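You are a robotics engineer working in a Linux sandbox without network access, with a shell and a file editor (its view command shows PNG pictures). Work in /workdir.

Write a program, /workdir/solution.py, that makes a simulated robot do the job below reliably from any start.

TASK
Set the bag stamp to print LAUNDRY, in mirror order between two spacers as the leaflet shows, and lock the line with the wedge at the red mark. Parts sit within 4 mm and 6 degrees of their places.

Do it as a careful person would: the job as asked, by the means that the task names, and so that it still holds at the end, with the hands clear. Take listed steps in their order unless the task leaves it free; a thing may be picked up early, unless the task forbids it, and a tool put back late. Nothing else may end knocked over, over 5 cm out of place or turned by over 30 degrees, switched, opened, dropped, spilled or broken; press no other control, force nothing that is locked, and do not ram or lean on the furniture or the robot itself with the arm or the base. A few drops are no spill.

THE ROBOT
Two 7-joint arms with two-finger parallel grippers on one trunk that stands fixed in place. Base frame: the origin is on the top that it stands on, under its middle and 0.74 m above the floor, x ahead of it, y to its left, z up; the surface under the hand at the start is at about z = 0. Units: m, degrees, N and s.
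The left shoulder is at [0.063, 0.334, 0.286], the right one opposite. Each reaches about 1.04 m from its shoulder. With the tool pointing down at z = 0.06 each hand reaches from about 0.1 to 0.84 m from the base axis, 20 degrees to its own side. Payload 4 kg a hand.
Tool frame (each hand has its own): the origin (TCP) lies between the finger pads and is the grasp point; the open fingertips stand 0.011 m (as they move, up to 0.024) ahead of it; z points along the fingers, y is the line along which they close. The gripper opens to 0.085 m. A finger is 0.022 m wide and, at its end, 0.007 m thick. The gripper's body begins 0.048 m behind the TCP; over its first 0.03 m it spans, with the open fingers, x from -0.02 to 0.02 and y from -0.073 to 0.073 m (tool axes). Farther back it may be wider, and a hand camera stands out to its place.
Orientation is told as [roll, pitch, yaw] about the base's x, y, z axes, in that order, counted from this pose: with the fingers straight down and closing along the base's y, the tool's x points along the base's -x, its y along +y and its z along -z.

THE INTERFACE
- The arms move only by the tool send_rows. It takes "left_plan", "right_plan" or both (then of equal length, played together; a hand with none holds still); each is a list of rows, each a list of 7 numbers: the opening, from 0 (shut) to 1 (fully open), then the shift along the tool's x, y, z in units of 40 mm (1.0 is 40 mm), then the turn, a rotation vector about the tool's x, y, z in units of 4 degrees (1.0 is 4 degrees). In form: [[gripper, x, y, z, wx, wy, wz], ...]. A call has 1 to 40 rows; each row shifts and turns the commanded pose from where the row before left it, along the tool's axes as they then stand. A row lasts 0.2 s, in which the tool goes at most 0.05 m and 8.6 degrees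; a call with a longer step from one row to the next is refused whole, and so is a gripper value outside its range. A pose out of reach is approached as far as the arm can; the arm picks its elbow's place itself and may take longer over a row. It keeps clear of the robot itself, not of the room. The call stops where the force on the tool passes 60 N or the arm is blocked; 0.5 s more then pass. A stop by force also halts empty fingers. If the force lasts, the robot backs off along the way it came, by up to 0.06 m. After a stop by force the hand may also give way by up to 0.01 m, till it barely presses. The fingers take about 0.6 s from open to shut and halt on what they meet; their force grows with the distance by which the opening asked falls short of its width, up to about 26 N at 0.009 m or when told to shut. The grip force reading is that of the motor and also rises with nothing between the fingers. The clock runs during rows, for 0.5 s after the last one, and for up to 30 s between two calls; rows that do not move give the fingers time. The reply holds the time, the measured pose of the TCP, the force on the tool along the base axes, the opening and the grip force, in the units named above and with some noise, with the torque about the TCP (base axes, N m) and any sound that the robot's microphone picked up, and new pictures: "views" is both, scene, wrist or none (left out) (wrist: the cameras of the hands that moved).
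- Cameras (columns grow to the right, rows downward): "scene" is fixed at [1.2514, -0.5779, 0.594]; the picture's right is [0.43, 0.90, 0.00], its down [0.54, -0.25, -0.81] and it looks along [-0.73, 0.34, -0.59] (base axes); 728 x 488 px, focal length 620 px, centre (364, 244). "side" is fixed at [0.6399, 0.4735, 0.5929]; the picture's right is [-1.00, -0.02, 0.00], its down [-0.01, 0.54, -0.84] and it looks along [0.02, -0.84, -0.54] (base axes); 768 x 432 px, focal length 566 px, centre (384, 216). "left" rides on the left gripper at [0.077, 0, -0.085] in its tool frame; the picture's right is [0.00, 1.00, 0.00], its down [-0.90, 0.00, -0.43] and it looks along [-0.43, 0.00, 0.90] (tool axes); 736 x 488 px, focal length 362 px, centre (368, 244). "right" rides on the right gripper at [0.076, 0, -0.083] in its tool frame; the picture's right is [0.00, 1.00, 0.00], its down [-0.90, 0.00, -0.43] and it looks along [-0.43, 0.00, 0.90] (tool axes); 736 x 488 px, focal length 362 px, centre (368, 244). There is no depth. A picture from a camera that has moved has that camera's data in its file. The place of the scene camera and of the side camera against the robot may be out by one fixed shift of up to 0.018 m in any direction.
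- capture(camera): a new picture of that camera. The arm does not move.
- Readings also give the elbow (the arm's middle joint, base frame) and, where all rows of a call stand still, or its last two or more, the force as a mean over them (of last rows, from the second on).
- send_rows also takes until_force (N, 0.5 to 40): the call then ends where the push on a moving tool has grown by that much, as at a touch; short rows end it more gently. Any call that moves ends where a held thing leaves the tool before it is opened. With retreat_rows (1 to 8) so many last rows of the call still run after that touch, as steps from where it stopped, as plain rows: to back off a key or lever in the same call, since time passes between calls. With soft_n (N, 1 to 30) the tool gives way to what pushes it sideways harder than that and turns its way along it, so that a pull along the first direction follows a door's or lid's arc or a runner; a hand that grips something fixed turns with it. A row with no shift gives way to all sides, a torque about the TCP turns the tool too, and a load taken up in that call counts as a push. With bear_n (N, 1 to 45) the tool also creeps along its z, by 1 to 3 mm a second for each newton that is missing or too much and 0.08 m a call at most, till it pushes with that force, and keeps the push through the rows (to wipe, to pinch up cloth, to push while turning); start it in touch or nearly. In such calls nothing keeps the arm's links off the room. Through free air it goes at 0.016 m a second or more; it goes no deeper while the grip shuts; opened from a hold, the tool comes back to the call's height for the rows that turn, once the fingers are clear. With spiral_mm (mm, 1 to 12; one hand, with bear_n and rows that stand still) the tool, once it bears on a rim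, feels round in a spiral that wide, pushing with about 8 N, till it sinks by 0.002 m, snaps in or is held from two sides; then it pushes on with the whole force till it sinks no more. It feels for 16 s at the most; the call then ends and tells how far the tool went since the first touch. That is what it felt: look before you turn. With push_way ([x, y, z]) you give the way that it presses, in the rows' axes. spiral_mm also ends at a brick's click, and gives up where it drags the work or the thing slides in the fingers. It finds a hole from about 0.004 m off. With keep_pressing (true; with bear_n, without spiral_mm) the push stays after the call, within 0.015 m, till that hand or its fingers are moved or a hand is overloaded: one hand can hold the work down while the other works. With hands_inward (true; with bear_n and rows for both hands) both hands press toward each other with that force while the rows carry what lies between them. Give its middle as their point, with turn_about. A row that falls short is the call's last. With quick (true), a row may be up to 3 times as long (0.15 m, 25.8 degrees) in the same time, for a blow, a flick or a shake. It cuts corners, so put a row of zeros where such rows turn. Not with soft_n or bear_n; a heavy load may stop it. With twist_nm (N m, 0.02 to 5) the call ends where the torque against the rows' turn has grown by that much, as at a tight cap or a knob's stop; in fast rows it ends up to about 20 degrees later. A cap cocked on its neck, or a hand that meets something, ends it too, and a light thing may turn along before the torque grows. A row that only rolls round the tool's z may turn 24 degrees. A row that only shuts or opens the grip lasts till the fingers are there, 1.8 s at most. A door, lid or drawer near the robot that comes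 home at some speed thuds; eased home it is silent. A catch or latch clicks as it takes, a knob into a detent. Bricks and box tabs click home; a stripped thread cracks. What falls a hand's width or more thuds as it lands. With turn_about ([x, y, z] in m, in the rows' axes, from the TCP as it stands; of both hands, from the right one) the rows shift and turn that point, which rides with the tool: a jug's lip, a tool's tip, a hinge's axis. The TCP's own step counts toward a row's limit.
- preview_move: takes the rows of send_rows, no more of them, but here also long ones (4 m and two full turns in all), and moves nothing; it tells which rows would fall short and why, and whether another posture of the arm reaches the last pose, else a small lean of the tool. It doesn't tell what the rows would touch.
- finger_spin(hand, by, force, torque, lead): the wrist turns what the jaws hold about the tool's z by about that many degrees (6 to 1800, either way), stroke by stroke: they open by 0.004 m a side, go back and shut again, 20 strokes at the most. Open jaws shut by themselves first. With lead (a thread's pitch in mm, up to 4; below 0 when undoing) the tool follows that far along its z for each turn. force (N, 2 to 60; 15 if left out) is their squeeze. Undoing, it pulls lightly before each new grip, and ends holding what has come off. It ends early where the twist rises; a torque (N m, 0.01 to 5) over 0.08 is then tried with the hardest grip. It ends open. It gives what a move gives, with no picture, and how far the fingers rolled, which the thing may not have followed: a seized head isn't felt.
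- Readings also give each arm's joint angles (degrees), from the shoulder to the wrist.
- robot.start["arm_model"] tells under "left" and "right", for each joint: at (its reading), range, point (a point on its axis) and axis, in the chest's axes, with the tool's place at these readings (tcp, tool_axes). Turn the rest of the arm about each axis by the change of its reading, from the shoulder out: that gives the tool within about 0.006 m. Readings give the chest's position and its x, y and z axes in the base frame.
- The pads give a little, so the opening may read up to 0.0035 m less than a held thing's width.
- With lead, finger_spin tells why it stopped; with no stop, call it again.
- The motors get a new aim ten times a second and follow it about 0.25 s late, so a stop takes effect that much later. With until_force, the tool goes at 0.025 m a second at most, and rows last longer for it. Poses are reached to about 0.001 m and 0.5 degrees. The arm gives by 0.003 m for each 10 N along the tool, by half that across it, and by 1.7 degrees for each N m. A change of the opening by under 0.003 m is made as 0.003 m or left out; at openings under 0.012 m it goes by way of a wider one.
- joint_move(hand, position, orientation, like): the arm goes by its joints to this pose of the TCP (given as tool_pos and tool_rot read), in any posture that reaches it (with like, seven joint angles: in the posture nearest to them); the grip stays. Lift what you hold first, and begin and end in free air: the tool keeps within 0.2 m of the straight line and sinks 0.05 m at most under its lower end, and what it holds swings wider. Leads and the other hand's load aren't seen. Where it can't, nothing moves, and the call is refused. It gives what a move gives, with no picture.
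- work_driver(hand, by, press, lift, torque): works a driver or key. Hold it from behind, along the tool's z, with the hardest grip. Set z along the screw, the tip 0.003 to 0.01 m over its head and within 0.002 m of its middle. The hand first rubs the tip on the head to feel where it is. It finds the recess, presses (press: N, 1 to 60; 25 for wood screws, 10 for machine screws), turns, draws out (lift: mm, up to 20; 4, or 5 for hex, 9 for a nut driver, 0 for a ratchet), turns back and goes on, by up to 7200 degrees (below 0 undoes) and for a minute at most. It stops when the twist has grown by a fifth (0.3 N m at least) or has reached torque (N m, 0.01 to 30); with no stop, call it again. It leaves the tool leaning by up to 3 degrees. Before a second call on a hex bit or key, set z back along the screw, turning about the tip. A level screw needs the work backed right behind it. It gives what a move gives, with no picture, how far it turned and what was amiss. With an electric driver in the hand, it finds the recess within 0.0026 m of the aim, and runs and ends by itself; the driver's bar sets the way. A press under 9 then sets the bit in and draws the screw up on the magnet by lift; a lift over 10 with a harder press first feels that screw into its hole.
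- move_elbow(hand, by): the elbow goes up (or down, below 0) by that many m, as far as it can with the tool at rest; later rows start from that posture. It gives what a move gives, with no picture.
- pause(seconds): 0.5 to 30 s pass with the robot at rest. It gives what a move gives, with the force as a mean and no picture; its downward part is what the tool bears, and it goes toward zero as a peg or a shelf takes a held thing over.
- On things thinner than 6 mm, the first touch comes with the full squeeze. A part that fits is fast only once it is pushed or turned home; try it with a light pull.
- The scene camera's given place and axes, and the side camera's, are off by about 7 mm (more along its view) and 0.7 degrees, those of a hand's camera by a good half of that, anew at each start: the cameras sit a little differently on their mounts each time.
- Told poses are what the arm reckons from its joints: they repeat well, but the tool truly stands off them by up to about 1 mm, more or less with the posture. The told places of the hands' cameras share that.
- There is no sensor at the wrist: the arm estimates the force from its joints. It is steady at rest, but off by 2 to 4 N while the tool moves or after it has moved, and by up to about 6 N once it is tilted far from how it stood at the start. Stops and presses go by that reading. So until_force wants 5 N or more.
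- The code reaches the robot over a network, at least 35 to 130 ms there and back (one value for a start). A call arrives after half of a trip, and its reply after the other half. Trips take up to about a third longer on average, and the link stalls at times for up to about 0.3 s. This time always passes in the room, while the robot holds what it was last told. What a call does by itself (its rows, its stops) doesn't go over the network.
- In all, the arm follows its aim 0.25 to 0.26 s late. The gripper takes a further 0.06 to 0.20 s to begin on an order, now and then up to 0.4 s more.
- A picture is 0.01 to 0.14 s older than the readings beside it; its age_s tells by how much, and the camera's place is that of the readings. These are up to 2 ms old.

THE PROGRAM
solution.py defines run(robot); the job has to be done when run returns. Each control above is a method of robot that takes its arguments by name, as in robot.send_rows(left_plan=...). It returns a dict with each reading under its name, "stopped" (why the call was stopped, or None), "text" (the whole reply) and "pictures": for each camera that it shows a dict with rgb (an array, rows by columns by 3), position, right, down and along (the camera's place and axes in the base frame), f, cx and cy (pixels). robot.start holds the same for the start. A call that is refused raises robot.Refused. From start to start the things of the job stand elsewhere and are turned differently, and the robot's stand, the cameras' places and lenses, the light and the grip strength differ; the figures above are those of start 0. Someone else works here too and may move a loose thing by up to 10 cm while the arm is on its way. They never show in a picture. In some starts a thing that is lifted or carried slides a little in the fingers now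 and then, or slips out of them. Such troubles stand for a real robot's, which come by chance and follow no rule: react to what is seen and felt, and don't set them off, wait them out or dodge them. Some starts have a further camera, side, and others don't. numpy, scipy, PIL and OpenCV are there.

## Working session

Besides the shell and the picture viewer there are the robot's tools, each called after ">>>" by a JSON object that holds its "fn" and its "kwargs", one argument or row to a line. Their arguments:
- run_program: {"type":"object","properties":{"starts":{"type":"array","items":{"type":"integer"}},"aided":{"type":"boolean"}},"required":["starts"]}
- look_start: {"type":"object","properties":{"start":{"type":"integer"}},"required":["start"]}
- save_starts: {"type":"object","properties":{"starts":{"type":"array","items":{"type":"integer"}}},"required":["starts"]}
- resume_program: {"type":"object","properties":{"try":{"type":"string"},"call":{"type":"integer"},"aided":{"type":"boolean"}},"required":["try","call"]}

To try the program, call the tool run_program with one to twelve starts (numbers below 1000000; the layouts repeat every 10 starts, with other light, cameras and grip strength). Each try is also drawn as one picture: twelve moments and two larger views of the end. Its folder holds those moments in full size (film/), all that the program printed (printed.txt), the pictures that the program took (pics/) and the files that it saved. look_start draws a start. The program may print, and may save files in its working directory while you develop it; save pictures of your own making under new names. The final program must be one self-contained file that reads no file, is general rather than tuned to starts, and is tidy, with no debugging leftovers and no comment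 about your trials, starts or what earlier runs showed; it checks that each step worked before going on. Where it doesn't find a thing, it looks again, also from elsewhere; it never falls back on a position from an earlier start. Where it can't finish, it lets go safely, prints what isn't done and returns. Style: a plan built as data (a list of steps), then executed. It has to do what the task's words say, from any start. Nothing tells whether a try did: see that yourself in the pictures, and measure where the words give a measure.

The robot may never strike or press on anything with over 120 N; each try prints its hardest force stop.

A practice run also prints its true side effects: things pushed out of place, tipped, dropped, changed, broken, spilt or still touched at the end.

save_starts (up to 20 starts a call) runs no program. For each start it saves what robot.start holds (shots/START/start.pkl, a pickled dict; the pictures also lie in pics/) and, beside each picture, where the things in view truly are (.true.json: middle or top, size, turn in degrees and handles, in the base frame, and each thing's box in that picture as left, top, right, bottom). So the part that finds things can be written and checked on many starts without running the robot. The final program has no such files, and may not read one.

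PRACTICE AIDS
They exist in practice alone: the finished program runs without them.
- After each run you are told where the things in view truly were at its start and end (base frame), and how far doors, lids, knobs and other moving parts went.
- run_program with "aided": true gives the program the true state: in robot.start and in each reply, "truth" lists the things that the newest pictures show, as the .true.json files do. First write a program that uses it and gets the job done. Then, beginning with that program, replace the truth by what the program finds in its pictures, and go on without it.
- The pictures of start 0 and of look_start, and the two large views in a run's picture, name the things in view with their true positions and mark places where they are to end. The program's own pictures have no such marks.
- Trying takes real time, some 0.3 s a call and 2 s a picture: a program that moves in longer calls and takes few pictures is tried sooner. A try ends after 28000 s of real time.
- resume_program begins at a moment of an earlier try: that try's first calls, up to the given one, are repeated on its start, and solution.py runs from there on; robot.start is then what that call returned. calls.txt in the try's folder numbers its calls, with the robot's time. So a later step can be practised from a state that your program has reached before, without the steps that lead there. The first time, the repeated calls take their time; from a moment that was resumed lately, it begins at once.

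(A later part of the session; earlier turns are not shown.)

```bash
cd /workdir; cat src/60_job.py
```

```text
# ---------------------------------------------------------------- the job

SURVEY_HEIGHT = 290.0
SURVEYS = [                        # distance and bearing from the shoulder, yaw against that bearing
    [(550, -10, 90), (550, 8, 90), (550, 26, 90), (550, 26, 270), (550, 8, 270), (550, -10, 270)],
    [(620, -25, 50), (620, 0, 50), (620, 35, 130), (430, 35, 180), (430, 0, 230), (620, -15, 310),
     (620, 10, 310)],
]
SURVEYED = 430.0                   # radius of the area that a survey covers
NEARBY = 140.0                     # and of that seen in a look round one place
ATTEMPTS = 10
GAP = 3.5                          # left to the line while a part goes down into the pocket
ACROSS = (0, 0, 0.6, -0.6, 0, 1.2, -1.2)       # where to try it, from the pocket's middle
WEDGE_PUSH = 25.0


class Job:
    def __init__(self, robot):
        self.arm, self.idle_arm = Arm(robot, "right"), Arm(robot, "left")
        self.stock = Stock()
        self.planner = Planner(self.arm, self.stock)
        self.middle = self.arm.shoulder + 550 * X + 50 * Y
        self.hold, self.width, self.busy_at, self.line_in_doubt = None, None, None, False

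    def insist(self, step, *arguments):
        """Do the step; after a trouble, see how things stand and go on from there."""
        for attempt in range(ATTEMPTS):
            try:
                if attempt:
                    self.recover()
                return step(self, *arguments)
            except Trouble as trouble:
                print(f"Looking again: {trouble}.")
        raise GiveUp(f"{ATTEMPTS} attempts did not work")

    def recover(self):
        """Empty the hand, and take stock where the trouble was."""
        trouble_at, self.line_in_doubt = self.busy_at, True
        self.put_away()
        if trouble_at is not None:
            self.look_round(self.busy_at)
            if apart(trouble_at, self.busy_at) > 50:
                self.look_round(trouble_at)

    # -------- looking

    def make_room(self):
        """Both hands go up, and the idle one aside, out of the pictures and out of the way."""
        idle = self.idle_arm
        for arm in (idle, self.arm):
            arm.travel(tool_pose((*arm.position[:2], SURVEY_HEIGHT + 40), heading(arm.pose)))
        aside = idle.shoulder[:2] + [340, -30]
        yaw = heading(idle.pose) + idle.bearing(aside) - idle.bearing(idle.position)
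        idle.travel(tool_pose((*aside, idle.position[2]), yaw))

    def survey(self, stations):
        arm, views = self.arm, []
        self.open_wide()
        for distance, bearing, yaw in stations:
            place = apply(shift(*arm.shoulder) @ turn(bearing * Z), distance * X)
            arm.travel(tool_pose((*place[:2], SURVEY_HEIGHT), bearing + yaw))
            views.append(arm.look())
        return views

    def find_the_kit(self):
        """Survey the table, and find from the same pictures how the camera sits on the hand."""
        stock, camera, views = self.stock, self.arm.camera, []
        for stations in SURVEYS:
            views += self.survey(stations)
            camera.learn_table_colour(views)
            stock.chase, stock.loose = None, merge_letters(camera, views)
            calibrate(camera, views, stock.loose, (3, 2, 2))
            stock.site = Site(views, stock.things, self.middle, SURVEYED)
            stock.take(views, self.middle, SURVEYED)
            if not stock.missing:
                break
        self.require("chase")
        stock.site = Site(views, stock.things, self.middle, SURVEYED)
        views += self.look_round(stock.chase.middle)
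        calibrate(camera, views, stock.things, (3, 3, 2, 2))

    def open_wide(self):
        if not self.stock.held:
            self.arm.asked = FULL_OPENING

    def look_round(self, place):
        """Look at the place from four sides and take stock there."""
        arm, views = self.arm, []
        self.open_wide()
        yaws = (50, 135, 225, 310) if arm.roll < 0 else (310, 225, 135, 50)
        for yaw in arm.bearing(place) + np.array(yaws) + CHANCE.uniform(-10, 10):
            tool = self.planner.vantage(place, yaw, 45, (130, 170, 220, SURVEY_HEIGHT))
            if tool is not None:
                arm.travel(tool)
                views.append(arm.look())
        if views:
            self.stock.take(views, place, NEARBY)
        return views

    def require(self, kind):
        """Survey again, and from other places, while one of this kind is missing."""
        for stations in SURVEYS:
            if kind in self.stock.missing:
                self.stock.take(self.survey(stations), self.middle, SURVEYED)
        if kind in self.stock.missing:
            raise Trouble(f"the {kind} is nowhere to be seen")

    def overlook_chase(self, half_turn):
        """A picture of the whole chase, if possible looking along it."""
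        arm, chase = self.arm, self.stock.chase
        self.open_wide()
        near = heading(arm.aim) + half_turn
        yaws = sorted(heading(chase.pose) + np.arange(0, 360, 90), key=lambda a: abs(wrap(a - near)))
        tools = [self.planner.vantage(chase.middle, yaw, 20, (130, 150)) for yaw in yaws]
        tools.append(tool_pose((*chase.middle[:2], 150), arm.bearing(chase.middle) + 180))
        arm.travel(next(tool for tool in tools if tool is not None))
        return arm.look()

    def check_line(self, count, from_both_ends=False):
        """Keep as set only those of the first count parts that are seen in their places."""
        stock, views = self.stock, []
        stock.set_count, self.busy_at = count, stock.chase.middle
        for half_turn in (0, 180):
            views.append(self.overlook_chase(half_turn))
            if not stock.confirm(stock.chase, views):
                raise Trouble("the chase is not where it was")
            seated = stock.count_seated(views, count)
            if seated == count and not from_both_ends:
                break
        stock.set_count, self.line_in_doubt = seated, False
        if seated < count:
            raise Trouble(f"the {LINE[seated]} does not sit in its place")

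    def check_hold(self, view):
        """See how the part sits in the fingers; it may have slid."""
        part, others = self.stock.held, self.stock.things
        self.check_grip()
        part.pose = view.tool @ self.hold
        fit = refine(Thing(part.kind, part.pose), [view], others, FIRMLY_HELD, view.tool)
        support = edge_support(fit, [view], others)
        if support < BEYOND_DOUBT:
            slid = slid_fit(part, view, others)
            fit = slid if edge_support(slid, [view], others) > support + 0.1 else fit
        if edge_support(fit, [view], others) < CONVINCING:
            raise Trouble(f"the {part.kind} does not sit in the fingers as it should")
        part.pose, self.hold = fit.pose, inv(view.tool) @ fit.pose

    def check_grip(self):
        if not self.arm.holds(self.width):
            raise Trouble(f"the {self.stock.held.kind} is not in the fingers")

    # -------- moving parts

    def set_parts(self, count):
        """Go on till the first count parts of the line sit in the chase."""
        for _ in range(3 * len(LINE)):
            if self.stock.set_count >= count:
                return
            self.advance()
        raise GiveUp(f"the {LINE[self.stock.set_count]} could not be brought to its place")

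    def advance(self):
        """Move one part: the next of the line, or one that is in its way."""
        stock = self.stock
        kind = LINE[stock.set_count]
        self.require("chase")
        self.require(kind)
        strays = [part for part in stock.loose if stock.on_chase(part)]
        if self.line_in_doubt and not strays:
            self.check_line(stock.set_count)
        options = []
        for part in strays or [part for part in stock.loose if part.kind == kind]:
            to_seat = part.kind == kind and len(strays) < 2
            options.append((self.planner.next_move(part, to_seat), part))
        move, part = min(options, key=lambda option: option[0].cost)
        self.busy_at = part.middle
        if not np.isfinite(move.cost):
            raise Trouble(f"there is no way to grip the {part.kind}")
        self.pick(part, move)
        if move.goal is None:
            self.seat()
        else:
            self.set_down(move.goal, turned_over=tilt(move.pose) > 10)

    def pick(self, part, move):
        arm, stock = self.arm, self.stock
        part.pose, arm.asked = move.pose, move.width + PLAY
        stock.loose.remove(part)
        arm.travel(shift(z=HOVER) @ part.pose @ move.grip)
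        if not stock.confirm(part, [arm.look()]):
            raise Trouble(f"the {part.kind} is not where it was")
        tool = part.pose @ move.grip
        arm.travel(shift(z=HOVER - 10) @ tool)
        if arm.feel(tool, pace=4) > 2.5:
            self.planner.failed.append(tool)
            raise Trouble(f"the fingers met something beside the {part.kind}")
        arm.grip(move.width - 10)
        if not arm.holds(move.width):
            self.planner.failed.append(tool)
            raise Trouble(f"the fingers missed the {part.kind}")
        stock.held, self.width = part, move.width
        x, _, z = apply(inv(arm.pose), tool[:3, 3])
        self.hold = shift(x, 0, z) @ inv(move.grip)

    def carry(self, pose):
        """Lift the held part and bring it over this pose."""
        arm, foot = self.arm, Thing(self.stock.held.kind, pose).corners[:, 2].min()
        try:
            arm.travel(shift(z=HOVER) @ arm.aim, pace=12)
            self.check_grip()
            arm.travel(shift(z=HOVER - foot) @ pose @ inv(self.hold), pace=20)
        finally:
            self.busy_at = arm.position

    def look_at_free_place(self, goal):
        """Bring the held part over its place on the table, and see that nothing lies there."""
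        self.carry(goal)
        view, place = self.arm.look(), Thing(self.stock.held.kind, goal).middle
        self.stock.held.pose = view.tool @ self.hold
        if not self.stock.shows_bare_table(view, place):
            self.planner.taken.append(place)
            raise Trouble(f"something lies where the {self.stock.held.kind} was to be set down")
        return view

    def release(self):
        self.arm.grip(self.width + PLAY)
        self.stock.held = None
        self.arm.rise(HOVER)

    def set_down(self, goal, turned_over):
        arm, stock, part = self.arm, self.stock, self.stock.held
        self.check_hold(self.look_at_free_place(goal))
        tool = goal @ inv(self.hold)
        if arm.feel(shift(z=4) @ tool, pace=4) < 3:
            arm.feel(shift(z=-3) @ tool, pace=1)
        self.release()
        part.pose = goal
        if not turned_over and stock.confirm(part, [arm.look()]):
            stock.loose.append(part)
        else:
            self.look_round(part.middle)

    def seat(self):
        """Lower the held part into the pocket with a gap, and slide it up against the line."""
        arm, stock = self.arm, self.stock
        index, kind, rim = stock.set_count, stock.held.kind, RIM - FLOOR
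        gap = 0.0 if kind == "wedge" else GAP

        def tool(along, across, above):
            return stock.chase.pose @ slot(index) @ shift(along, across, above) @ inv(self.hold)

        def take_aim():
            view = arm.look()
            self.check_hold(view)
            if not stock.sight_along_chase(view):
                raise Trouble("the chase is not where it was")
            if tilt(tool(0, 0, 0) @ POINTING_DOWN) > 8:
                raise Trouble(f"the {kind} has turned in the fingers")

        self.carry(stock.chase.pose @ slot(index) @ shift(gap))
        take_aim()
        for across in ACROSS:
            if arm.feel(tool(gap, across, rim + 3), pace=4) > 4:
                raise Trouble(f"the {kind} met something above the chase")
            take_aim()
            if arm.feel(tool(gap, across, rim + 1.5), tool(gap, across, 1), pace=2) < 4.5:
                break
        else:
            raise Trouble(f"the {kind} does not go into the pocket")
        if gap:
            arm.feel(tool(-0.6, 0, 1), pace=1)
        arm.feel(shift(z=-3) @ arm.aim, pace=1)
        self.release()
        self.check_line(index + 1)

    def put_away(self):
        """Let go safely: set what is in the fingers on the table, then lift the hand."""
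        arm, stock = self.arm, self.stock
        if stock.held and arm.holds(self.width):
            stock.held.pose = arm.pose @ self.hold
            goal = self.planner.resting_place(stock.held, inv(self.hold), self.width)
            if goal is not None:
                self.look_at_free_place(goal)
            arm.feel(shift(z=-HOVER - 10) @ arm.aim, pace=2)
            self.busy_at = arm.position
            self.release()
        else:
            stock.held = None
            arm.grip(max(arm.asked, arm.opening + PLAY / 2))
            arm.rise(max(0, 85 - arm.position[2]))

    # -------- finishing

    def lock(self):
        """Press the wedge home with the shut fingertips, and see that all sits as it should."""
        arm = self.arm
        self.require("chase")
        self.set_parts(len(LINE))
        top = self.stock.line[-1].pose @ shift(z=HEIGHT["wedge"] + tip_length(0))
        tool = min((top @ turn(yaw * Z) @ POINTING_DOWN for yaw in (0, 180)),
                   key=lambda pose: arm.strain(pose) + len(arm.way(arm.aim, pose, arm.roll)))
        arm.asked = 0.0
        arm.travel(shift(z=25) @ tool)
        arm.feel(shift(z=-2) @ tool, pace=2)
        arm.feel(shift(z=-15) @ tool, pace=1, force=WEDGE_PUSH)
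        arm.rise(HOVER)
        self.check_line(len(LINE), from_both_ends=True)

    def withdraw(self):
        self.put_away()
        self.open_wide()
        self.arm.rise(max(0, 180 - self.arm.position[2]), pace=40)


PLAN = [
    ("make room", Job.make_room, ()),
    ("find the kit", Job.find_the_kit, ()),
    *[(f"set the {kind}", Job.set_parts, (count,)) for count, kind in enumerate(LINE, 1)],
    ("lock the line", Job.lock, ()),
]


def run(robot):
    job = Job(robot)
    for number, (_, step, arguments) in enumerate(PLAN):
        try:
            job.insist(step, *arguments)
        except (GiveUp, robot.Refused) as reason:
            print(f"Stopped: {reason}. Not done: {', '.join(name for name, *_ in PLAN[number:])}.")
            break
    else:
        print(f"The stamp is set to print {WORD} and locked.")
    for _ in range(ATTEMPTS):
        with suppress(Trouble, robot.Refused):
            return job.withdraw()
```

```bash
cd /workdir; cat src/20_view.py
```

```text
# ---------------------------------------------------------------- pictures

class Camera:
    """The hand camera: its told place on the tool, how it truly sits, and its colour cast."""

    def __init__(self, told):
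        self.told, self.error, self.table_warmth = told, np.zeros(6), 0.0

    def learn_table_colour(self, views):
        """The table is the bluest of the large areas."""
        values = np.concatenate([warmth(view.image[::4, ::4]).ravel() for view in views])
        self.table_warmth = np.median(values[values < np.percentile(values, 10) + 0.07])


def warmth(colours):
    red, blue = colours[..., 0], colours[..., 2]
    return (red - blue) / (red + blue + 20)


def told_camera(picture):
    axes = np.array([picture[name] for name in ("right", "down", "along")]).T
    return frame(1000 * np.array(picture["position"]), Rotation.from_matrix(axes).as_matrix())


def level_grid(centre, radius, cell):
    span = cell * np.arange(-round(radius / cell), round(radius / cell) + 1)
    return np.stack(np.meshgrid(centre[0] + span, centre[1] + span), -1)


def at_level(xy, z):
    return np.concatenate([xy, np.full((*xy.shape[:-1], 1), z)], -1)


class View:
    """One picture of the hand camera, with the tool's pose and opening at that time."""

    def __init__(self, picture, camera, opening):
        self.told = told_camera(picture)
        self.focal = picture["f"]
        self.centre = np.array([picture["cx"], picture["cy"]]) - 0.5
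        self.rgb = np.asarray(picture["rgb"])
        self.camera, self.opening = camera, opening
        self.tool = self.told @ inv(camera.told)

    @property
    def pose(self):
        return self.told @ twist(self.camera.error)

    @cached_property
    def image(self):
        """Smoothed colours, scaled to a standard brightness."""
        image = cv2.GaussianBlur(self.rgb.astype(np.float32), (0, 0), 0.7)
        return image * np.float32(120 / max(np.percentile(image[::4, ::4].mean(2), 70), 30))

    @cached_property
    def tint(self):
        """How much warmer than the table each pixel is."""
        return warmth(self.image) - np.float32(self.camera.table_warmth)

    @cached_property
    def unblocked(self):
        """One where the picture is not covered by the gripper."""
        rows, columns = self.rgb.shape[:2]
        pixels = np.mgrid[2:columns:4, 2:rows:4].T
        far = apply(self.pose, 500 * at_level((pixels - self.centre) / self.focal, 1.0))
        shown = self.shows(far.reshape(-1, 3)).reshape(far.shape[:2]).astype(np.uint8)
        return cv2.resize(cv2.erode(shown, None), (columns, rows)).astype(np.float32)

    def project(self, points):
        seen = apply(inv(self.pose), points)
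        return self.focal * seen[..., :2] / np.maximum(seen[..., 2:], 1e-3) + self.centre

    def sample(self, image, pixels):
        where = np.clip(pixels, -9, 9999).astype(np.float32)
        found = cv2.remap(image, where if where.ndim == 3 else where[None], None, cv2.INTER_CUBIC,
                          borderMode=cv2.BORDER_REPLICATE)
        return found if where.ndim == 3 else found[0]

    def silhouettes(self, things):
        """One where the picture shows one of these things."""
        mask = np.zeros(self.rgb.shape[:2], np.uint8)
        for thing in things:
            for solid in thing.shape.boxes:
                corners = apply(thing.pose, list(itertools.product(*solid.T)))
                if (apply(inv(self.pose), corners)[:, 2] > 20).all():
                    outline = cv2.convexHull(np.round(self.project(corners)).astype(np.int32))
                    cv2.fillConvexPoly(mask, outline, 1)
        return cv2.dilate(mask, np.ones((9, 9))).astype(np.float32)

    def read(self, image, points):
        """The image's values at these points, and which of them are clear of the gripper."""
        pixels = self.project(points)
        return self.sample(image, pixels), self.sample(self.unblocked, pixels) > 0.5

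    def shows(self, points, others=()):
        """Which points are in the picture, and behind neither the gripper nor other things."""
        pixels, eye = self.project(points), self.pose[:3, 3]
        size = np.array(self.rgb.shape[1::-1])
        shown = ((pixels > 5) & (pixels < size - 5)).all(1)
        shown &= ~hidden_by(eye, points, self.tool, gripper_boxes(self.opening), 1.0)
        for other in others:
            shown &= ~hidden_by(eye, points, other.pose, other.shape.boxes, 0.8)
        return shown

    def edges(self, thing, others=()):
        """The thing's visible edge samples: their numbers, pixels and outward directions."""
        shape, pose, eye = thing.shape, thing.pose, self.pose[:3, 3]
        toward = unit(apply(inv(pose), eye) - shape.points)
        a, b = (toward * shape.faces).sum(1), (toward * shape.others).sum(1)
        turned_away = (shape.cues == LIGHTER) & (toward[:, 2] < 0.2)
        index = np.flatnonzero(np.where(shape.outline, a * b < 0, np.maximum(a, b) > 0.05) & ~turned_away)
        points = apply(pose, shape.points[index])
        shown = self.shows(points, thing.neighbours(others))
        shown &= ~hidden_by(eye, points, pose, shape.boxes, -1.3)
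        index, points = index[shown], points[shown]
        pixels = self.project(points)
        along = self.project(points + 0.1 * shape.tangents[index] @ pose[:3, :3].T) - pixels
        normals = unit(along[:, ::-1] * [-1, 1])
        from_behind = (shape.outline & (b > a))[index, None]
        out = np.where(from_behind, shape.faces[index], shape.others[index])
        outward = self.project(points + 0.1 * out @ pose[:3, :3].T) - pixels
        return index, pixels, normals * np.where((outward * normals).sum(1) < 0, -1, 1)[:, None]

    def find_edges(self, pixels, normals, cues, reach):
        """How far along each normal the picture shows the edge (NaN where it does not)."""
        if not len(pixels):
            return np.zeros(0)
        steps = np.arange(-reach - 1, reach + 1.01, 0.5)
        lines = pixels[:, None] + steps[:, None] * normals[:, None]
        aside = (normals[:, ::-1] * [-1, 1])[:, None]
        profile = sum(self.sample(self.image, lines + k * aside) for k in (-1, 0, 1)) / 3
        strength = edge_strength(profile[:, 2:] - profile[:, :-2], cues[:, None])
        steps = steps[2:-2]
        before, here, after = strength[:, :-2], strength[:, 1:-1], strength[:, 2:]
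        peaks = np.where((here >= before) & (here >= after), here, 0)
        best = (peaks * np.exp(-0.5 * (steps / reach) ** 2)).argmax(1)
        a, b, c, peak = (v[np.arange(len(best)), best] for v in (before, here, after, peaks))
        offsets = steps[best] + 0.25 * (a - c) / np.minimum(a - 2 * b + c, -1e-6)
        return np.where(peak > 3.0, offsets, np.nan)

    def edge_errors(self, thing, others, reach):
        """The visible edge samples: their points, normals and offsets in pixels."""
        index, pixels, normals = self.edges(thing, others)
        offsets = self.find_edges(pixels, normals, thing.shape.cues[index], reach)
        return apply(thing.pose, thing.shape.points[index]), normals, offsets

    def likeness(self, letter, others=()):
        """How well the picture correlates with the letter's face; None if that is out of sight."""
        xy, sight = FACES[letter.kind], unit(apply(inv(letter.pose), self.pose[:3, 3]) - BODY * Z)
        points = apply(letter.pose, at_level(xy, BODY))
        shown = self.shows(points, letter.neighbours(others))
        if sight[2] < 0.25 or shown.mean() < 0.6:
            return None
        passing = np.linspace(0, RELIEF, 3)[:, None, None] * sight[:2] / sight[2]
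        bare = bare_wood(letter.kind, xy[shown] + passing).min(0)
        seen = self.read(self.image, points[shown])[0][:, 0]
        return float(unit(seen - seen.mean()) @ unit(bare - bare.mean()))


def edge_strength(change, cues):
    light = change.mean(-1)
    return np.select([cues == LIGHTER, cues == DARKER, cues == LESS_WARM],
                     [light, -light, change[..., 2] - change[..., 0]],
                     np.linalg.norm(change, axis=-1) / np.sqrt(3))


def bare_wood(letter, xy):
    """One beside the letter's strokes, zero on them."""
    return np.clip(0.5 + (stroke_distance(letter, xy) - STROKE) / 1.5, 0, 1)


def on_face(letter, xy):
    return (np.abs(xy) < [WIDTH[letter] / 2 - 0.4, LENGTH / 2 - 0.4]).all(-1)


def face_samples(letter):
    xy = level_grid((0, 0), LENGTH / 2, 1.0)
    return xy[on_face(letter, xy)]


FACES = {letter: face_samples(letter) for letter in STROKES}


# ---------------------------------------------------------------- fitting shapes to pictures

# How far a pose's six numbers (shift, turn) are expected to be out before a fit.
FIXED = 1e-3
ON_TABLE = np.array([20, 20, FIXED, FIXED, FIXED, 20])
WELL_KNOWN = np.array([1, 1, FIXED, FIXED, FIXED, 0.5])
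IN_POCKET = np.array([3, 1, 1, 0.5, 1, 2])
FIRMLY_HELD = np.array([1, 0.7, FIXED, FIXED, FIXED, 0.7])
SLID = np.array([6, 0.7, 6, 0.3, 15, 0.7])
ANYHOW = np.array([10, 10, 10, 20, 20, 20])
CAMERA_SPREAD = np.array([4, 4, 6, 0.5, 0.5, 0.5])


def pixel_jacobian(view, pose, points, normals):
    """How far the points move along their normals (pixels) as the frame pose is twisted."""
    camera = view.pose
    seen = apply(inv(camera), points)
    slope = np.c_[normals, -(normals * seen[:, :2]).sum(1) / seen[:, 2]] * view.focal / seen[:, 2:]
    slope = slope @ camera[:3, :3].T @ pose[:3, :3]
    return np.c_[slope, np.radians(np.cross(apply(inv(pose), points), slope))]


def robust_step(jacobians, offsets, spread, so_far, scale):
    """Least squares step that discounts stray edges and stays near the starting values."""
    jacobian, offsets = np.vstack(jacobians), np.concatenate(offsets)
    found = np.isfinite(offsets)
    jacobian, offsets, step = jacobian[found], offsets[found], np.zeros(len(spread))
    for _ in range(5):
        weighted = jacobian.T / (1 + ((offsets - jacobian @ step) / scale) ** 2)
        step = np.linalg.solve(weighted @ jacobian + np.diag(spread ** -2.0),
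                               weighted @ offsets - so_far / spread ** 2)
    return step


def refine(thing, views, others=(), spread=ON_TABLE, axes=np.eye(4), reaches=(4, 3, 2, 2)):
    """Move the thing until its edges lie on those in the pictures; spread is told in axes."""
    origin = frame(thing.middle, axes[:3, :3])
    own, total = inv(origin) @ thing.pose, np.zeros(6)
    for reach in reaches:
        found = [(view, *view.edge_errors(thing, others, reach)) for view in views]
        jacobians = [pixel_jacobian(view, origin @ twist(total), points, normals)
                     for view, points, normals, _ in found]
        total += robust_step(jacobians, [f[-1] for f in found], spread, total, reach / 3)
        thing.pose = origin @ twist(total) @ own
    return thing


def adjust(camera, things, sightings, scale):
    """Fit the camera's mount together with the things, from offsets seen in the pictures."""
    spread = np.r_[CAMERA_SPREAD, np.tile(ON_TABLE, len(things))]
    jacobians = []
    for view, thing, points, normals, _ in sightings:
        first = 6 + 6 * things.index(thing)
        jacobians.append(np.zeros((len(points), len(spread))))
        jacobians[-1][:, :6] = -pixel_jacobian(view, view.pose, points, normals)
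        jacobians[-1][:, first:first + 6] = pixel_jacobian(view, thing.pose, points, normals)
    so_far = np.r_[camera.error, np.zeros(6 * len(things))]
    step = robust_step(jacobians, [s[-1] for s in sightings], spread, so_far, scale).reshape(-1, 6)
    camera.error = camera.error + step[0]
    for thing, change in zip(things, step[1:]):
        thing.pose = thing.pose @ twist(change)


def calibrate(camera, views, things, reaches):
    for reach in reaches:
        adjust(camera, things, [(view, thing, *view.edge_errors(thing, things, reach))
                                for view in views for thing in things], reach / 3)
```

```bash
cd /workdir; cat src/30_find.py src/35_stock.py
```

```text
# ---------------------------------------------------------------- finding things

TABLE_TINT, POCKET_SHADE = 0.06, 75.0
TINTS = {**dict.fromkeys(STROKES, (0.15, 0.55)),
         "spacer": (0.04, 0.3), "wedge": (0.35, 2.0), "chase": (0.25, 2.0)}
CONVINCING, BEYOND_DOUBT = 0.55, 0.8
GLYPH_CELL, GLYPH_RADIUS = 1.5, 20
CHANCE = np.random.default_rng(0)


def edge_support(thing, views, others=(), tolerance=1.2):
    """The share of the thing's visible edge samples that the pictures bear out."""
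    offsets = np.concatenate([view.edge_errors(thing, others, 2)[-1] for view in views])
    return float(np.sum(np.abs(offsets) < tolerance) / max(len(offsets), 16))


def face_support(thing, views, others=()):
    """How well they bear out the letter on its face, if it has one."""
    likeness = [view.likeness(thing, others) if thing.kind in STROKES else 1.0 for view in views]
    return float(np.mean([value for value in likeness if value is not None] or [0.7]))


def shape_support(thing, views, others=()):
    return edge_support(thing, views, others) * face_support(thing, views, others)


def borne_out(thing, views, others):
    return min(edge_support(thing, views, others), face_support(thing, views, others)) > CONVINCING


def evidence(thing, views, others=()):
    """The same, counting also that it has its colour and does not stand inside another thing."""
    spots, (low, high), near = thing.coloured_spots, TINTS[thing.kind], thing.neighbours(others)
    tints = np.concatenate([view.read(view.tint, spots)[0][view.shows(spots, near)] for view in views])
    if not len(tints) or any(other.distance(thing.middle) < 3 for other in near):
        return 0.0
    return shape_support(thing, views, others) * float(np.mean((tints > low) & (tints < high)))


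def glyph_templates():
    """Every letter's face at every tenth degree: names, masks and patterns."""
    grid = level_grid((0, 0), GLYPH_RADIUS, GLYPH_CELL).reshape(-1, 2)
    names = [(letter, yaw) for letter in STROKES for yaw in range(0, 360, 10)]
    masks, patterns = np.zeros((2, len(names), len(grid)), np.float32)
    for mask, pattern, (letter, yaw) in zip(masks, patterns, names):
        xy = grid @ turn(yaw * Z)[:2, :2]
        face = on_face(letter, xy)
        bare = bare_wood(letter, xy[face])
        mask[face], pattern[face] = 1, unit(bare - bare.mean())
    return names, masks, patterns


GLYPHS = glyph_templates()


def peaks(scores, separation, least, most):
    """Rows and columns of the highest local maxima."""
    high = (scores == ndimage.maximum_filter(scores, 2 * int(separation) + 1)) & (scores > least)
    return [tuple(cell) for cell in np.argwhere(high)[np.argsort(-scores[high])[:most]]]


def find_letters(view, centre, radius, level=0.0):
    """The upright letter blocks that one picture shows."""
    names, masks, patterns = GLYPHS
    grid = level_grid(centre, radius + GLYPH_RADIUS, GLYPH_CELL)
    points = at_level(grid, level + BODY + RELIEF / 2)
    tint, shown = view.read(view.tint, points)
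    wood = view.read(view.image, points)[0][..., 0]

    def share(mask, size):
        return ndimage.uniform_filter(mask.astype(np.float32), int(size / GLYPH_CELL) | 1)

    likely = (share(tint > 0.2, 20) > 0.5) & (share(tint > TABLE_TINT, 18) > 0.95)
    likely &= (share(tint < 0.55, 20) > 0.9) & (share(shown, 24) > 0.97)
    likely &= share(shown & (tint < TABLE_TINT), 90) > 0.15
    width = int(np.sqrt(masks.shape[1]))
    windows = np.lib.stride_tricks.sliding_window_view(np.pad(wood, width // 2), (width, width))
    patches = windows[likely].reshape(-1, width ** 2)
    variance = patches ** 2 @ masks.T - (patches @ masks.T) ** 2 / masks.sum(1)
    scores = patches @ patterns.T / np.sqrt(np.maximum(variance, 0) + 1e4)
    best, numbers = np.zeros(wood.shape), np.cumsum(likely).reshape(wood.shape) - 1
    best[likely] = scores.max(1)
    found = []
    for cell in peaks(best, 10 / GLYPH_CELL, 0.6, 16):
        nearby = likely & (apart(grid, grid[cell]) < 4)
        local = scores[numbers[nearby]]
        guesses = {}
        for k in np.argsort(-local.max(0))[:12]:
            letter, yaw = names[k]
            pose = standing(*grid[nearby][local[:, k].argmax()], yaw, level)
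            guesses.setdefault(letter, Thing(letter, pose))
        fitted = [refine(guess, [view], reaches=(3, 2, 2)) for guess in guesses.values()]
        found.append(max(fitted, key=lambda letter: evidence(letter, [view])))
    return [letter for letter in found if evidence(letter, [view]) > CONVINCING]


def edge_field(colours):
    """The direction of the colours' slope, as a doubled angle, fading where there is no edge."""
    slope = cv2.Sobel(colours, -1, 1, 0) + 1j * cv2.Sobel(colours, -1, 0, 1)
    field = (slope ** 2).sum(-1) / ((np.abs(slope) ** 2).sum(-1) + 1500)
    return np.dstack([field.real, field.imag]).astype(np.float32)


def edge_directions(views, grid, level):
    """The edge field on a level; only what lies at that level agrees between views."""
    total, count = 0.0, 0.0
    for view in views:
        colours, shown = view.read(view.image, at_level(grid, level))
        total += shown[..., None] * edge_field(cv2.GaussianBlur(colours, (0, 0), 0.7))
        count += shown[..., None]
    return (total / np.maximum(count, min(len(views), 2))).astype(np.float32)


def outline_guesses(model, views, centre, radius):
    """Places and headings at which the outline of the model's top fits the pictures."""
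    points = apply(model.pose, model.shape.points) - model.middle * [1, 1, 0]
    tangents = model.shape.tangents @ model.pose[:3, :3].T
    top = (points[:, 2] > points[:, 2].max() - 1.5) & (np.abs(tangents[:, 2]) < 0.1)
    spots, along = points[top, :2] @ [1, 1j], tangents[top, :2] @ [1, 1j]
    extent = np.abs(spots).max()
    cell = max(1.25, extent / 55)
    grid = level_grid(centre, radius, cell)
    half = int(extent / cell) + 2
    field = edge_directions(views, grid, points[top, 2].mean())
    field = np.pad(field, ((half, half), (half, half), (0, 0)))
    best, best_yaw = np.zeros((2, *grid.shape[:2]), np.float32)
    for yaw in np.arange(0, 180, np.degrees(2 * cell / extent)):
        rotation = np.exp(1j * np.radians(yaw))
        where, across = np.round(spots * rotation / cell) + half * (1 + 1j), -(along * rotation) ** 2
        template = np.zeros((2 * half + 1, 2 * half + 1, 2), np.float32)
        np.add.at(template, (where.imag.astype(int), where.real.astype(int)),
                  np.c_[across.real, across.imag] / len(spots))
        scores = cv2.matchTemplate(field, template, cv2.TM_CCORR)
        best_yaw[scores > best] = yaw
        best = np.maximum(best, scores)
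    centred = shift(*-model.middle[:2]) @ model.pose
    half_turns = (0,) if model.kind == "spacer" else (0, 180)
    return [Thing(model.kind, standing(*grid[peak], best_yaw[peak] + half_turn) @ centred)
            for peak in peaks(best, 3, 0.15, 4 + int(radius / 20)) for half_turn in half_turns]


def free_fit(part, views, others):
    return refine(part, views, others, ANYHOW, reaches=(8, 6, 4, 3, 2))


def best_fits(guesses, views, others, fit=refine):
    """The guesses refined, each with its evidence, the best first."""
    scored = [(evidence(fit(guess, views, others), views, others), guess) for guess in guesses]
    return sorted(scored, key=lambda pair: -pair[0])


def merge_letters(camera, views):
    """Find the letters in every view and set the camera's mount so that the views agree."""
    seen = [(view, letter) for view in views for letter in find_letters(view, view.tool[:2, 3], 400)]
    letters, marks = [], []
    for kind in STROKES:
        group = [(view, letter) for view, letter in seen if letter.kind == kind]
        if group:
            surest = max(group, key=lambda pair: evidence(pair[1], [pair[0]]))[1]
            letters.append(Thing(kind, surest.pose))
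            marks += [(view, letters[-1], view.project(apply(letter.pose, BODY * Z)))
                      for view, letter in group if apart(letter.middle, surest.middle) < 40]
    for scale in (20, 5, 2, 1) if marks else ():
        sightings = []
        for view, letter, pixel in marks:
            top = apply(letter.pose, BODY * Z)
            sightings.append((view, letter, np.array([top, top]), np.eye(2), pixel - view.project(top)))
        adjust(camera, letters, sightings, scale)
    return letters


def colour_match(kind, view, others):
    """How far each pixel has the colour of that kind; less so where a known part shows."""
    low, high = TINTS[kind]
    match = np.clip(np.minimum(view.tint - low, high - view.tint) / 0.15, 0, 1)
    if kind == "spacer":
        match = (match > 0) * np.clip(view.image.mean(2) / 200, 0, 1)
    parts = [other for other in others if other.kind != "chase"]
    return (match * (1 - 0.6 * view.silhouettes(parts)) * view.unblocked).astype(np.float32)


def blobs(views, matches, others, grid, allowed):
    """Points over the grid at which the pictures agree on a patch of the size of a part."""
    space, scores = np.array([at_level(grid, z) for z in range(6, 60, 5)]), 0.0
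    for view, match in zip(views, matches):
        per_mm = view.focal / np.linalg.norm(view.pose[:3, 3] - [*grid.mean((0, 1)), 20])
        patch, around = (cv2.GaussianBlur(match, (0, 0), size * per_mm) for size in (6, 18))
        scores += np.array([view.read(patch - around, layer)[0] for layer in space])
    for other in others:
        scores *= other.distance(space) > 3
    return [space[scores.argmax(0)[cell]][cell]
            for cell in peaks(allowed * scores.max(0) / len(views), 5, 0.06, 8)]


def tumbled_guesses(kind, views, matches, blob):
    """Let random poses near the blob compete to lay their edges on those in the pictures."""
    size, count, heirs = Thing(kind, UPRIGHT).size, 6000, 15
    rows = np.array(box_edges(np.outer([-0.5, 0.5], size), CHANGES, step=LENGTH))
    spots, along = rows[:, :3] * (1 - 0.4 * np.abs(rows[:, 3:6])), rows[:, 3:6]
    fields = [cv2.GaussianBlur(edge_field(view.image) * cv2.dilate(match, None)[..., None], (0, 0), 1.5)
              for view, match in zip(views, matches)]
    middles, turns = blob + CHANCE.normal(size=(count, 3)) * [3, 3, 6], Rotation.random(count, CHANCE)
    for spread in (1, 0.8, 0.6, 0.4, 0.3, 0.2):
        axes, scores = turns.as_matrix().transpose(0, 2, 1), 0.0
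        points = middles[:, None] + spots @ axes
        for view, match, field in zip(views, matches, fields):
            pixels = view.project(points)
            direction = unit(view.project(points + along @ axes) - pixels) @ [1, 1j]
            scores -= (view.sample(field, pixels) @ [1, 1j] * direction.conj() ** 2).real.mean(1)
            scores += 0.3 * view.read(match, middles[:, None] + 0.8 * spots @ axes)[0].mean(1)
        parents = np.argsort(-scores)[:count // heirs]
        best = [frame(middles[k], axes[k].T) @ shift(z=-size[2] / 2) for k in parents[:6]]
        parents, nudges = parents.repeat(heirs), spread * CHANCE.normal(size=(2, count, 3))
        middles = middles[parents] + 2.5 * nudges[0]
        turns = turns[parents] * Rotation.from_rotvec(9 * nudges[1], degrees=True)
    return [Thing(kind, pose) for pose in best]


def every_way_up(part):
    """The part with its sides exchanged in all ways, as one is easily taken for another."""
    return [part.turned(turn(yaw * Z) @ attitude) for attitude in ATTITUDES for yaw in range(0, 360, 90)]


def nearest_attitude(pose):
    return min(ATTITUDES, key=lambda attitude: tilt(pose @ inv(attitude)))


def settled(part, views, others):
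    """The part laid exactly flat, if it lies on the table."""
    attitude = nearest_attitude(part.pose)
    rest = part.pose @ inv(attitude)
    flat = laid_down(part.kind, turn(heading(rest) * Z) @ attitude, part.middle)
    if tilt(rest) > 6 or abs(flat.middle[2] - part.middle[2]) > 2.5:
        return part
    return refine(flat, views, others)


def right_way_up(wedge, views, others):
    """The wedge tapers so little that it takes a fine measure to tell its head from its foot."""
    flipped = settled(free_fit(wedge.turned(UPSIDE_DOWN), views, others), views, others)
    gain = edge_support(flipped, views, others, 0.5) - edge_support(wedge, views, others, 0.5)
    return flipped if gain > 0.04 else wedge


def slid_fit(part, view, others):
    """The held part's pose, allowing that it slid and turned between the pads."""
    pivot, fits = frame(part.middle, view.tool[:3, :3]), []
    for x, z, pitch in itertools.product((0, -4, 4), (0, 4, 8), (0, -15, 15)):
        guess = Thing(part.kind, pivot @ shift(x, 0, z) @ turn(pitch * Y) @ inv(pivot) @ part.pose)
        fits.append(refine(guess, [view], others, SLID, view.tool, (6, 4, 3, 2, 2)))

    def merit(fit):
        slip = between(part.pose, fit.pose)
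        return (shape_support(fit, [view], others)
                - np.linalg.norm(slip[:3]) / 150 - np.linalg.norm(slip[3:]) / 300)

    return max(fits, key=merit)


class Site:
    """How high the surroundings may be at each place, as far as the pictures could see past them."""

    CELL, UNSEEN = 2.5, 275.0
    LEVELS = (240, 210, 180, 150, 125, 100, 80, 65, 50, 40, 30, 22, 15, 8, 0)

    def __init__(self, views, things, centre, radius):
        self.grid = level_grid(centre, radius, self.CELL)
        self.heights = np.full(self.grid.shape[:2], self.UNSEEN)
        sights = [np.dstack([view.tint < TABLE_TINT, view.silhouettes(things)]).astype(np.float32)
                  for view in views]
        for level in self.LEVELS:
            table, known, strange = np.zeros((3, *self.heights.shape), bool)
            for view, sight in zip(views, sights):
                values, shown = view.read(sight, at_level(self.grid, level))
                table |= shown & (values[..., 0] > 0.5)
                known |= shown & (values[..., 1] > 0.5)
                strange |= shown & (values < 0.5).all(-1)
            self.heights[table | (known & ~strange)] = level
        self.heights = ndimage.median_filter(self.heights, 3)
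        self.small = np.where(self.heights < 70, self.heights, 0)
        self.likely = np.minimum(self.heights, 25 + 2.2 * self.CELL * ndimage.distance_transform_edt(self.heights))

    def cells(self, points):
        cells = np.round((np.asarray(points)[..., :2] - self.grid[0, 0]) / self.CELL).astype(int)
        cells = np.clip(cells, 0, len(self.grid) - 1)
        return cells[..., 1], cells[..., 0]

    def on_table(self, points):
        return self.heights[self.cells(points)] <= 80

    def intrusion(self, points, heights):
        """How deep the points reach below those heights."""
        return float(np.max(heights[self.cells(points)] - points[:, 2], initial=0))

    def risk(self, points):
        """A cost for reaching into small things that were seen, and a lesser one for unseen space."""
        return (10 * min(self.intrusion(points, self.small), 10)
                + 0.2 * min(self.intrusion(points, self.likely), 150))

    def room(self, things):
        """For each place, the distance to the nearest thing or edge of the table."""
        room = ndimage.distance_transform_edt(self.heights == 0) * self.CELL
        for thing in things:
            room = np.minimum(room, thing.distance(at_level(self.grid, 5.0)))
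        return room


# ---------------------------------------------------------------- what is where

def slot(index):
    """Where that part of the line belongs, in the chase's frame."""
    start = -POCKET_X + sum(WIDTH[kind] for kind in LINE[:index])
    room = POCKET_X - start if LINE[index] == "wedge" else WIDTH[LINE[index]]
    return shift(start + room / 2, 0, FLOOR)


def quarter_turns_from_upright(kind, pose):
    angle = tilt(pose)
    return (min(angle, 180 - angle) if kind == "spacer" else angle) / 90


def sits_like(model, views, others):
    """Whether the pictures show a part in the pocket within a few mm and degrees of the model."""
    top = np.concatenate([view.read(view.image, model.coloured_spots)[0] for view in views])
    if model.kind == "spacer" and np.median(top) < POCKET_SHADE:
        return False
    for start in (0, 2):
        part = Thing(model.kind, model.pose @ shift(start))
        refine(part, views, others, IN_POCKET, model.pose)
        close = (np.abs(between(model.pose, part.pose)) < [3, 2, 2.5, 4, 4, 4]).all()
        if close and borne_out(part, views, others):
            return True
    return False


class Stock:
    """The chase, the parts set in it, the loose parts and the one in the hand."""

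    def __init__(self):
        self.chase, self.site, self.held = None, None, None
        self.loose, self.set_count = [], 0

    @property
    def line(self):
        return [Thing(LINE[index], self.chase.pose @ slot(index)) for index in range(self.set_count)]

    @property
    def fixtures(self):
        return [self.chase, *self.line] if self.chase else []

    @property
    def things(self):
        return self.fixtures + self.loose

    @property
    def missing(self):
        known = [thing.kind for thing in self.loose + [self.held, self.chase] if thing]
        return list((Counter(["chase", *LINE[self.set_count:]]) - Counter(known)).elements())

    @property
    def unseen_letters(self):
        known = [part.kind for part in self.loose + [self.held] if part] + LINE[:self.set_count]
        return set(STROKES) - set(known)

    def on_chase(self, part):
        x, y, _ = apply(inv(self.chase.pose), part.middle)
        return abs(x) < POCKET_X + 15 and abs(y) < POCKET_Y + 20

    def confirm(self, thing, views, spread=ON_TABLE):
        """Fit the thing anew where it is believed to be; tell whether it is there."""
        others = [other for other in self.things + [self.held] if other and other is not thing]
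        copy, axes = Thing(thing.kind, thing.pose), turn(heading(thing.pose) * Z)
        if np.ptp(np.sort(thing.corners[:, 2])[:4]) > 0.1:
            spread = ANYHOW / 5
        refine(copy, views, others, spread, axes, (4, 3, 2, 2) if spread is WELL_KNOWN else (7, 5, 3, 2, 2))
        there = borne_out(copy, views, others)
        if there:
            thing.pose = copy.pose
        return there

    def sight_along_chase(self, view):
        """Confirm the chase from close by; such a look tells its place well only across the line."""
        before = self.chase.pose
        there = self.confirm(self.chase, [view], WELL_KNOWN)
        along = between(before, self.chase.pose)[0]
        self.chase.pose = self.chase.pose @ shift(-along)
        return there and abs(along) < 3

    def take(self, views, centre, radius):
        """Check the things believed to be hereabouts, and search for those that are missing."""
        def gone(thing):
            in_sight = any(view.shows(thing.corners).mean() > 0.7 for view in views)
            return in_sight and apart(thing.middle, centre) < radius and not self.confirm(thing, views)

        self.loose = [part for part in self.loose if not gone(part)]
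        if self.chase and gone(self.chase):
            self.chase = None
        if not self.chase:
            self.chase = self.search("chase", views, centre, radius)
        for view in views:
            for letter in find_letters(view, centre, radius) if self.unseen_letters else ():
                if letter.kind in self.unseen_letters and self.confirm(letter, views):
                    self.loose.append(letter)
        for kind in self.missing if self.chase else ():
            part = self.search(kind, views, centre, radius)
            if part:
                self.loose.append(part)

    def search(self, kind, views, centre, radius):
        """The thing standing upright on the table, else lying anyhow on it or on other things."""
        others = self.things
        guesses = outline_guesses(Thing(kind, UPRIGHT), views, centre, radius)
        fits = best_fits([guess for guess in guesses if self.plausible(guess, views)], views, others)
        if kind != "chase" and not (fits and fits[0][0] > BEYOND_DOUBT):
            fits += self.tumbled_fits(kind, views, level_grid(centre, radius, 3))
        support, thing = max(fits, key=lambda pair: pair[0], default=(0, None))
        if support <= CONVINCING:
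            return None
        thing = settled(thing, views, others)
        return right_way_up(thing, views, others) if kind == "wedge" else thing

    def tumbled_fits(self, kind, views, grid):
        others, fits = self.things, []
        matches = [colour_match(kind, view, others) for view in views]
        for blob in blobs(views, matches, others, grid, self.site.on_table(grid)):
            guesses = tumbled_guesses(kind, views, matches, blob)
            for attitude, level in itertools.product((UPRIGHT, *ON_A_SIDE[::2]), (0, FLOOR)):
                guesses += outline_guesses(laid_down(kind, attitude, level=level), views, blob, 12)[:2]
            rough = [free_fit(guess, views, others) for guess in guesses]
            ways = every_way_up(max(rough, key=lambda part: edge_support(part, views, others)))
            fits += [(support, part) for support, part in best_fits(ways, views, others, free_fit)
                     if self.plausible(part, views)]
            if any(support > BEYOND_DOUBT for support, _ in fits):
                break
        return fits

    def plausible(self, guess, views):
        """Seen whole, over the table, borne by something, and not inside another thing."""
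        if guess.kind == "chase":
            return True
        points = apply(guess.pose, guess.shape.points)
        gap = min(points[:, 2].min(), *(thing.distance(points).min() for thing in self.things))
        borne = gap < 3 or self.site.intrusion(points, self.site.small) > 0
        whole = sum(view.shows(guess.corners).all() for view in views) >= min(2, len(views))
        return whole and self.site.on_table(guess.middle) and borne and gap > -4

    def shows_bare_table(self, view, place):
        spots = level_grid(place, 26, 2)
        spots = at_level(spots[apart(spots, place) < 26], 0.0)
        tints = view.read(view.tint, spots)[0][view.shows(spots, [*self.things, self.held])]
        return np.sum(tints > TABLE_TINT) <= 0.12 * len(tints)

    def count_seated(self, views, count):
        """How many of the first count parts the pictures show in their places, without a gap."""
        line = [Thing(LINE[index], self.chase.pose @ slot(index)) for index in range(count)]
        for index, model in enumerate(line):
            others = [self.chase, *line[:index], *line[index + 1:]]
            showing = [view for view in views if view.shows(model.coloured_spots, others).all()]
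            if not (sits_like(model, showing, others) if showing else index < count - 1):
                return index
        return count
```

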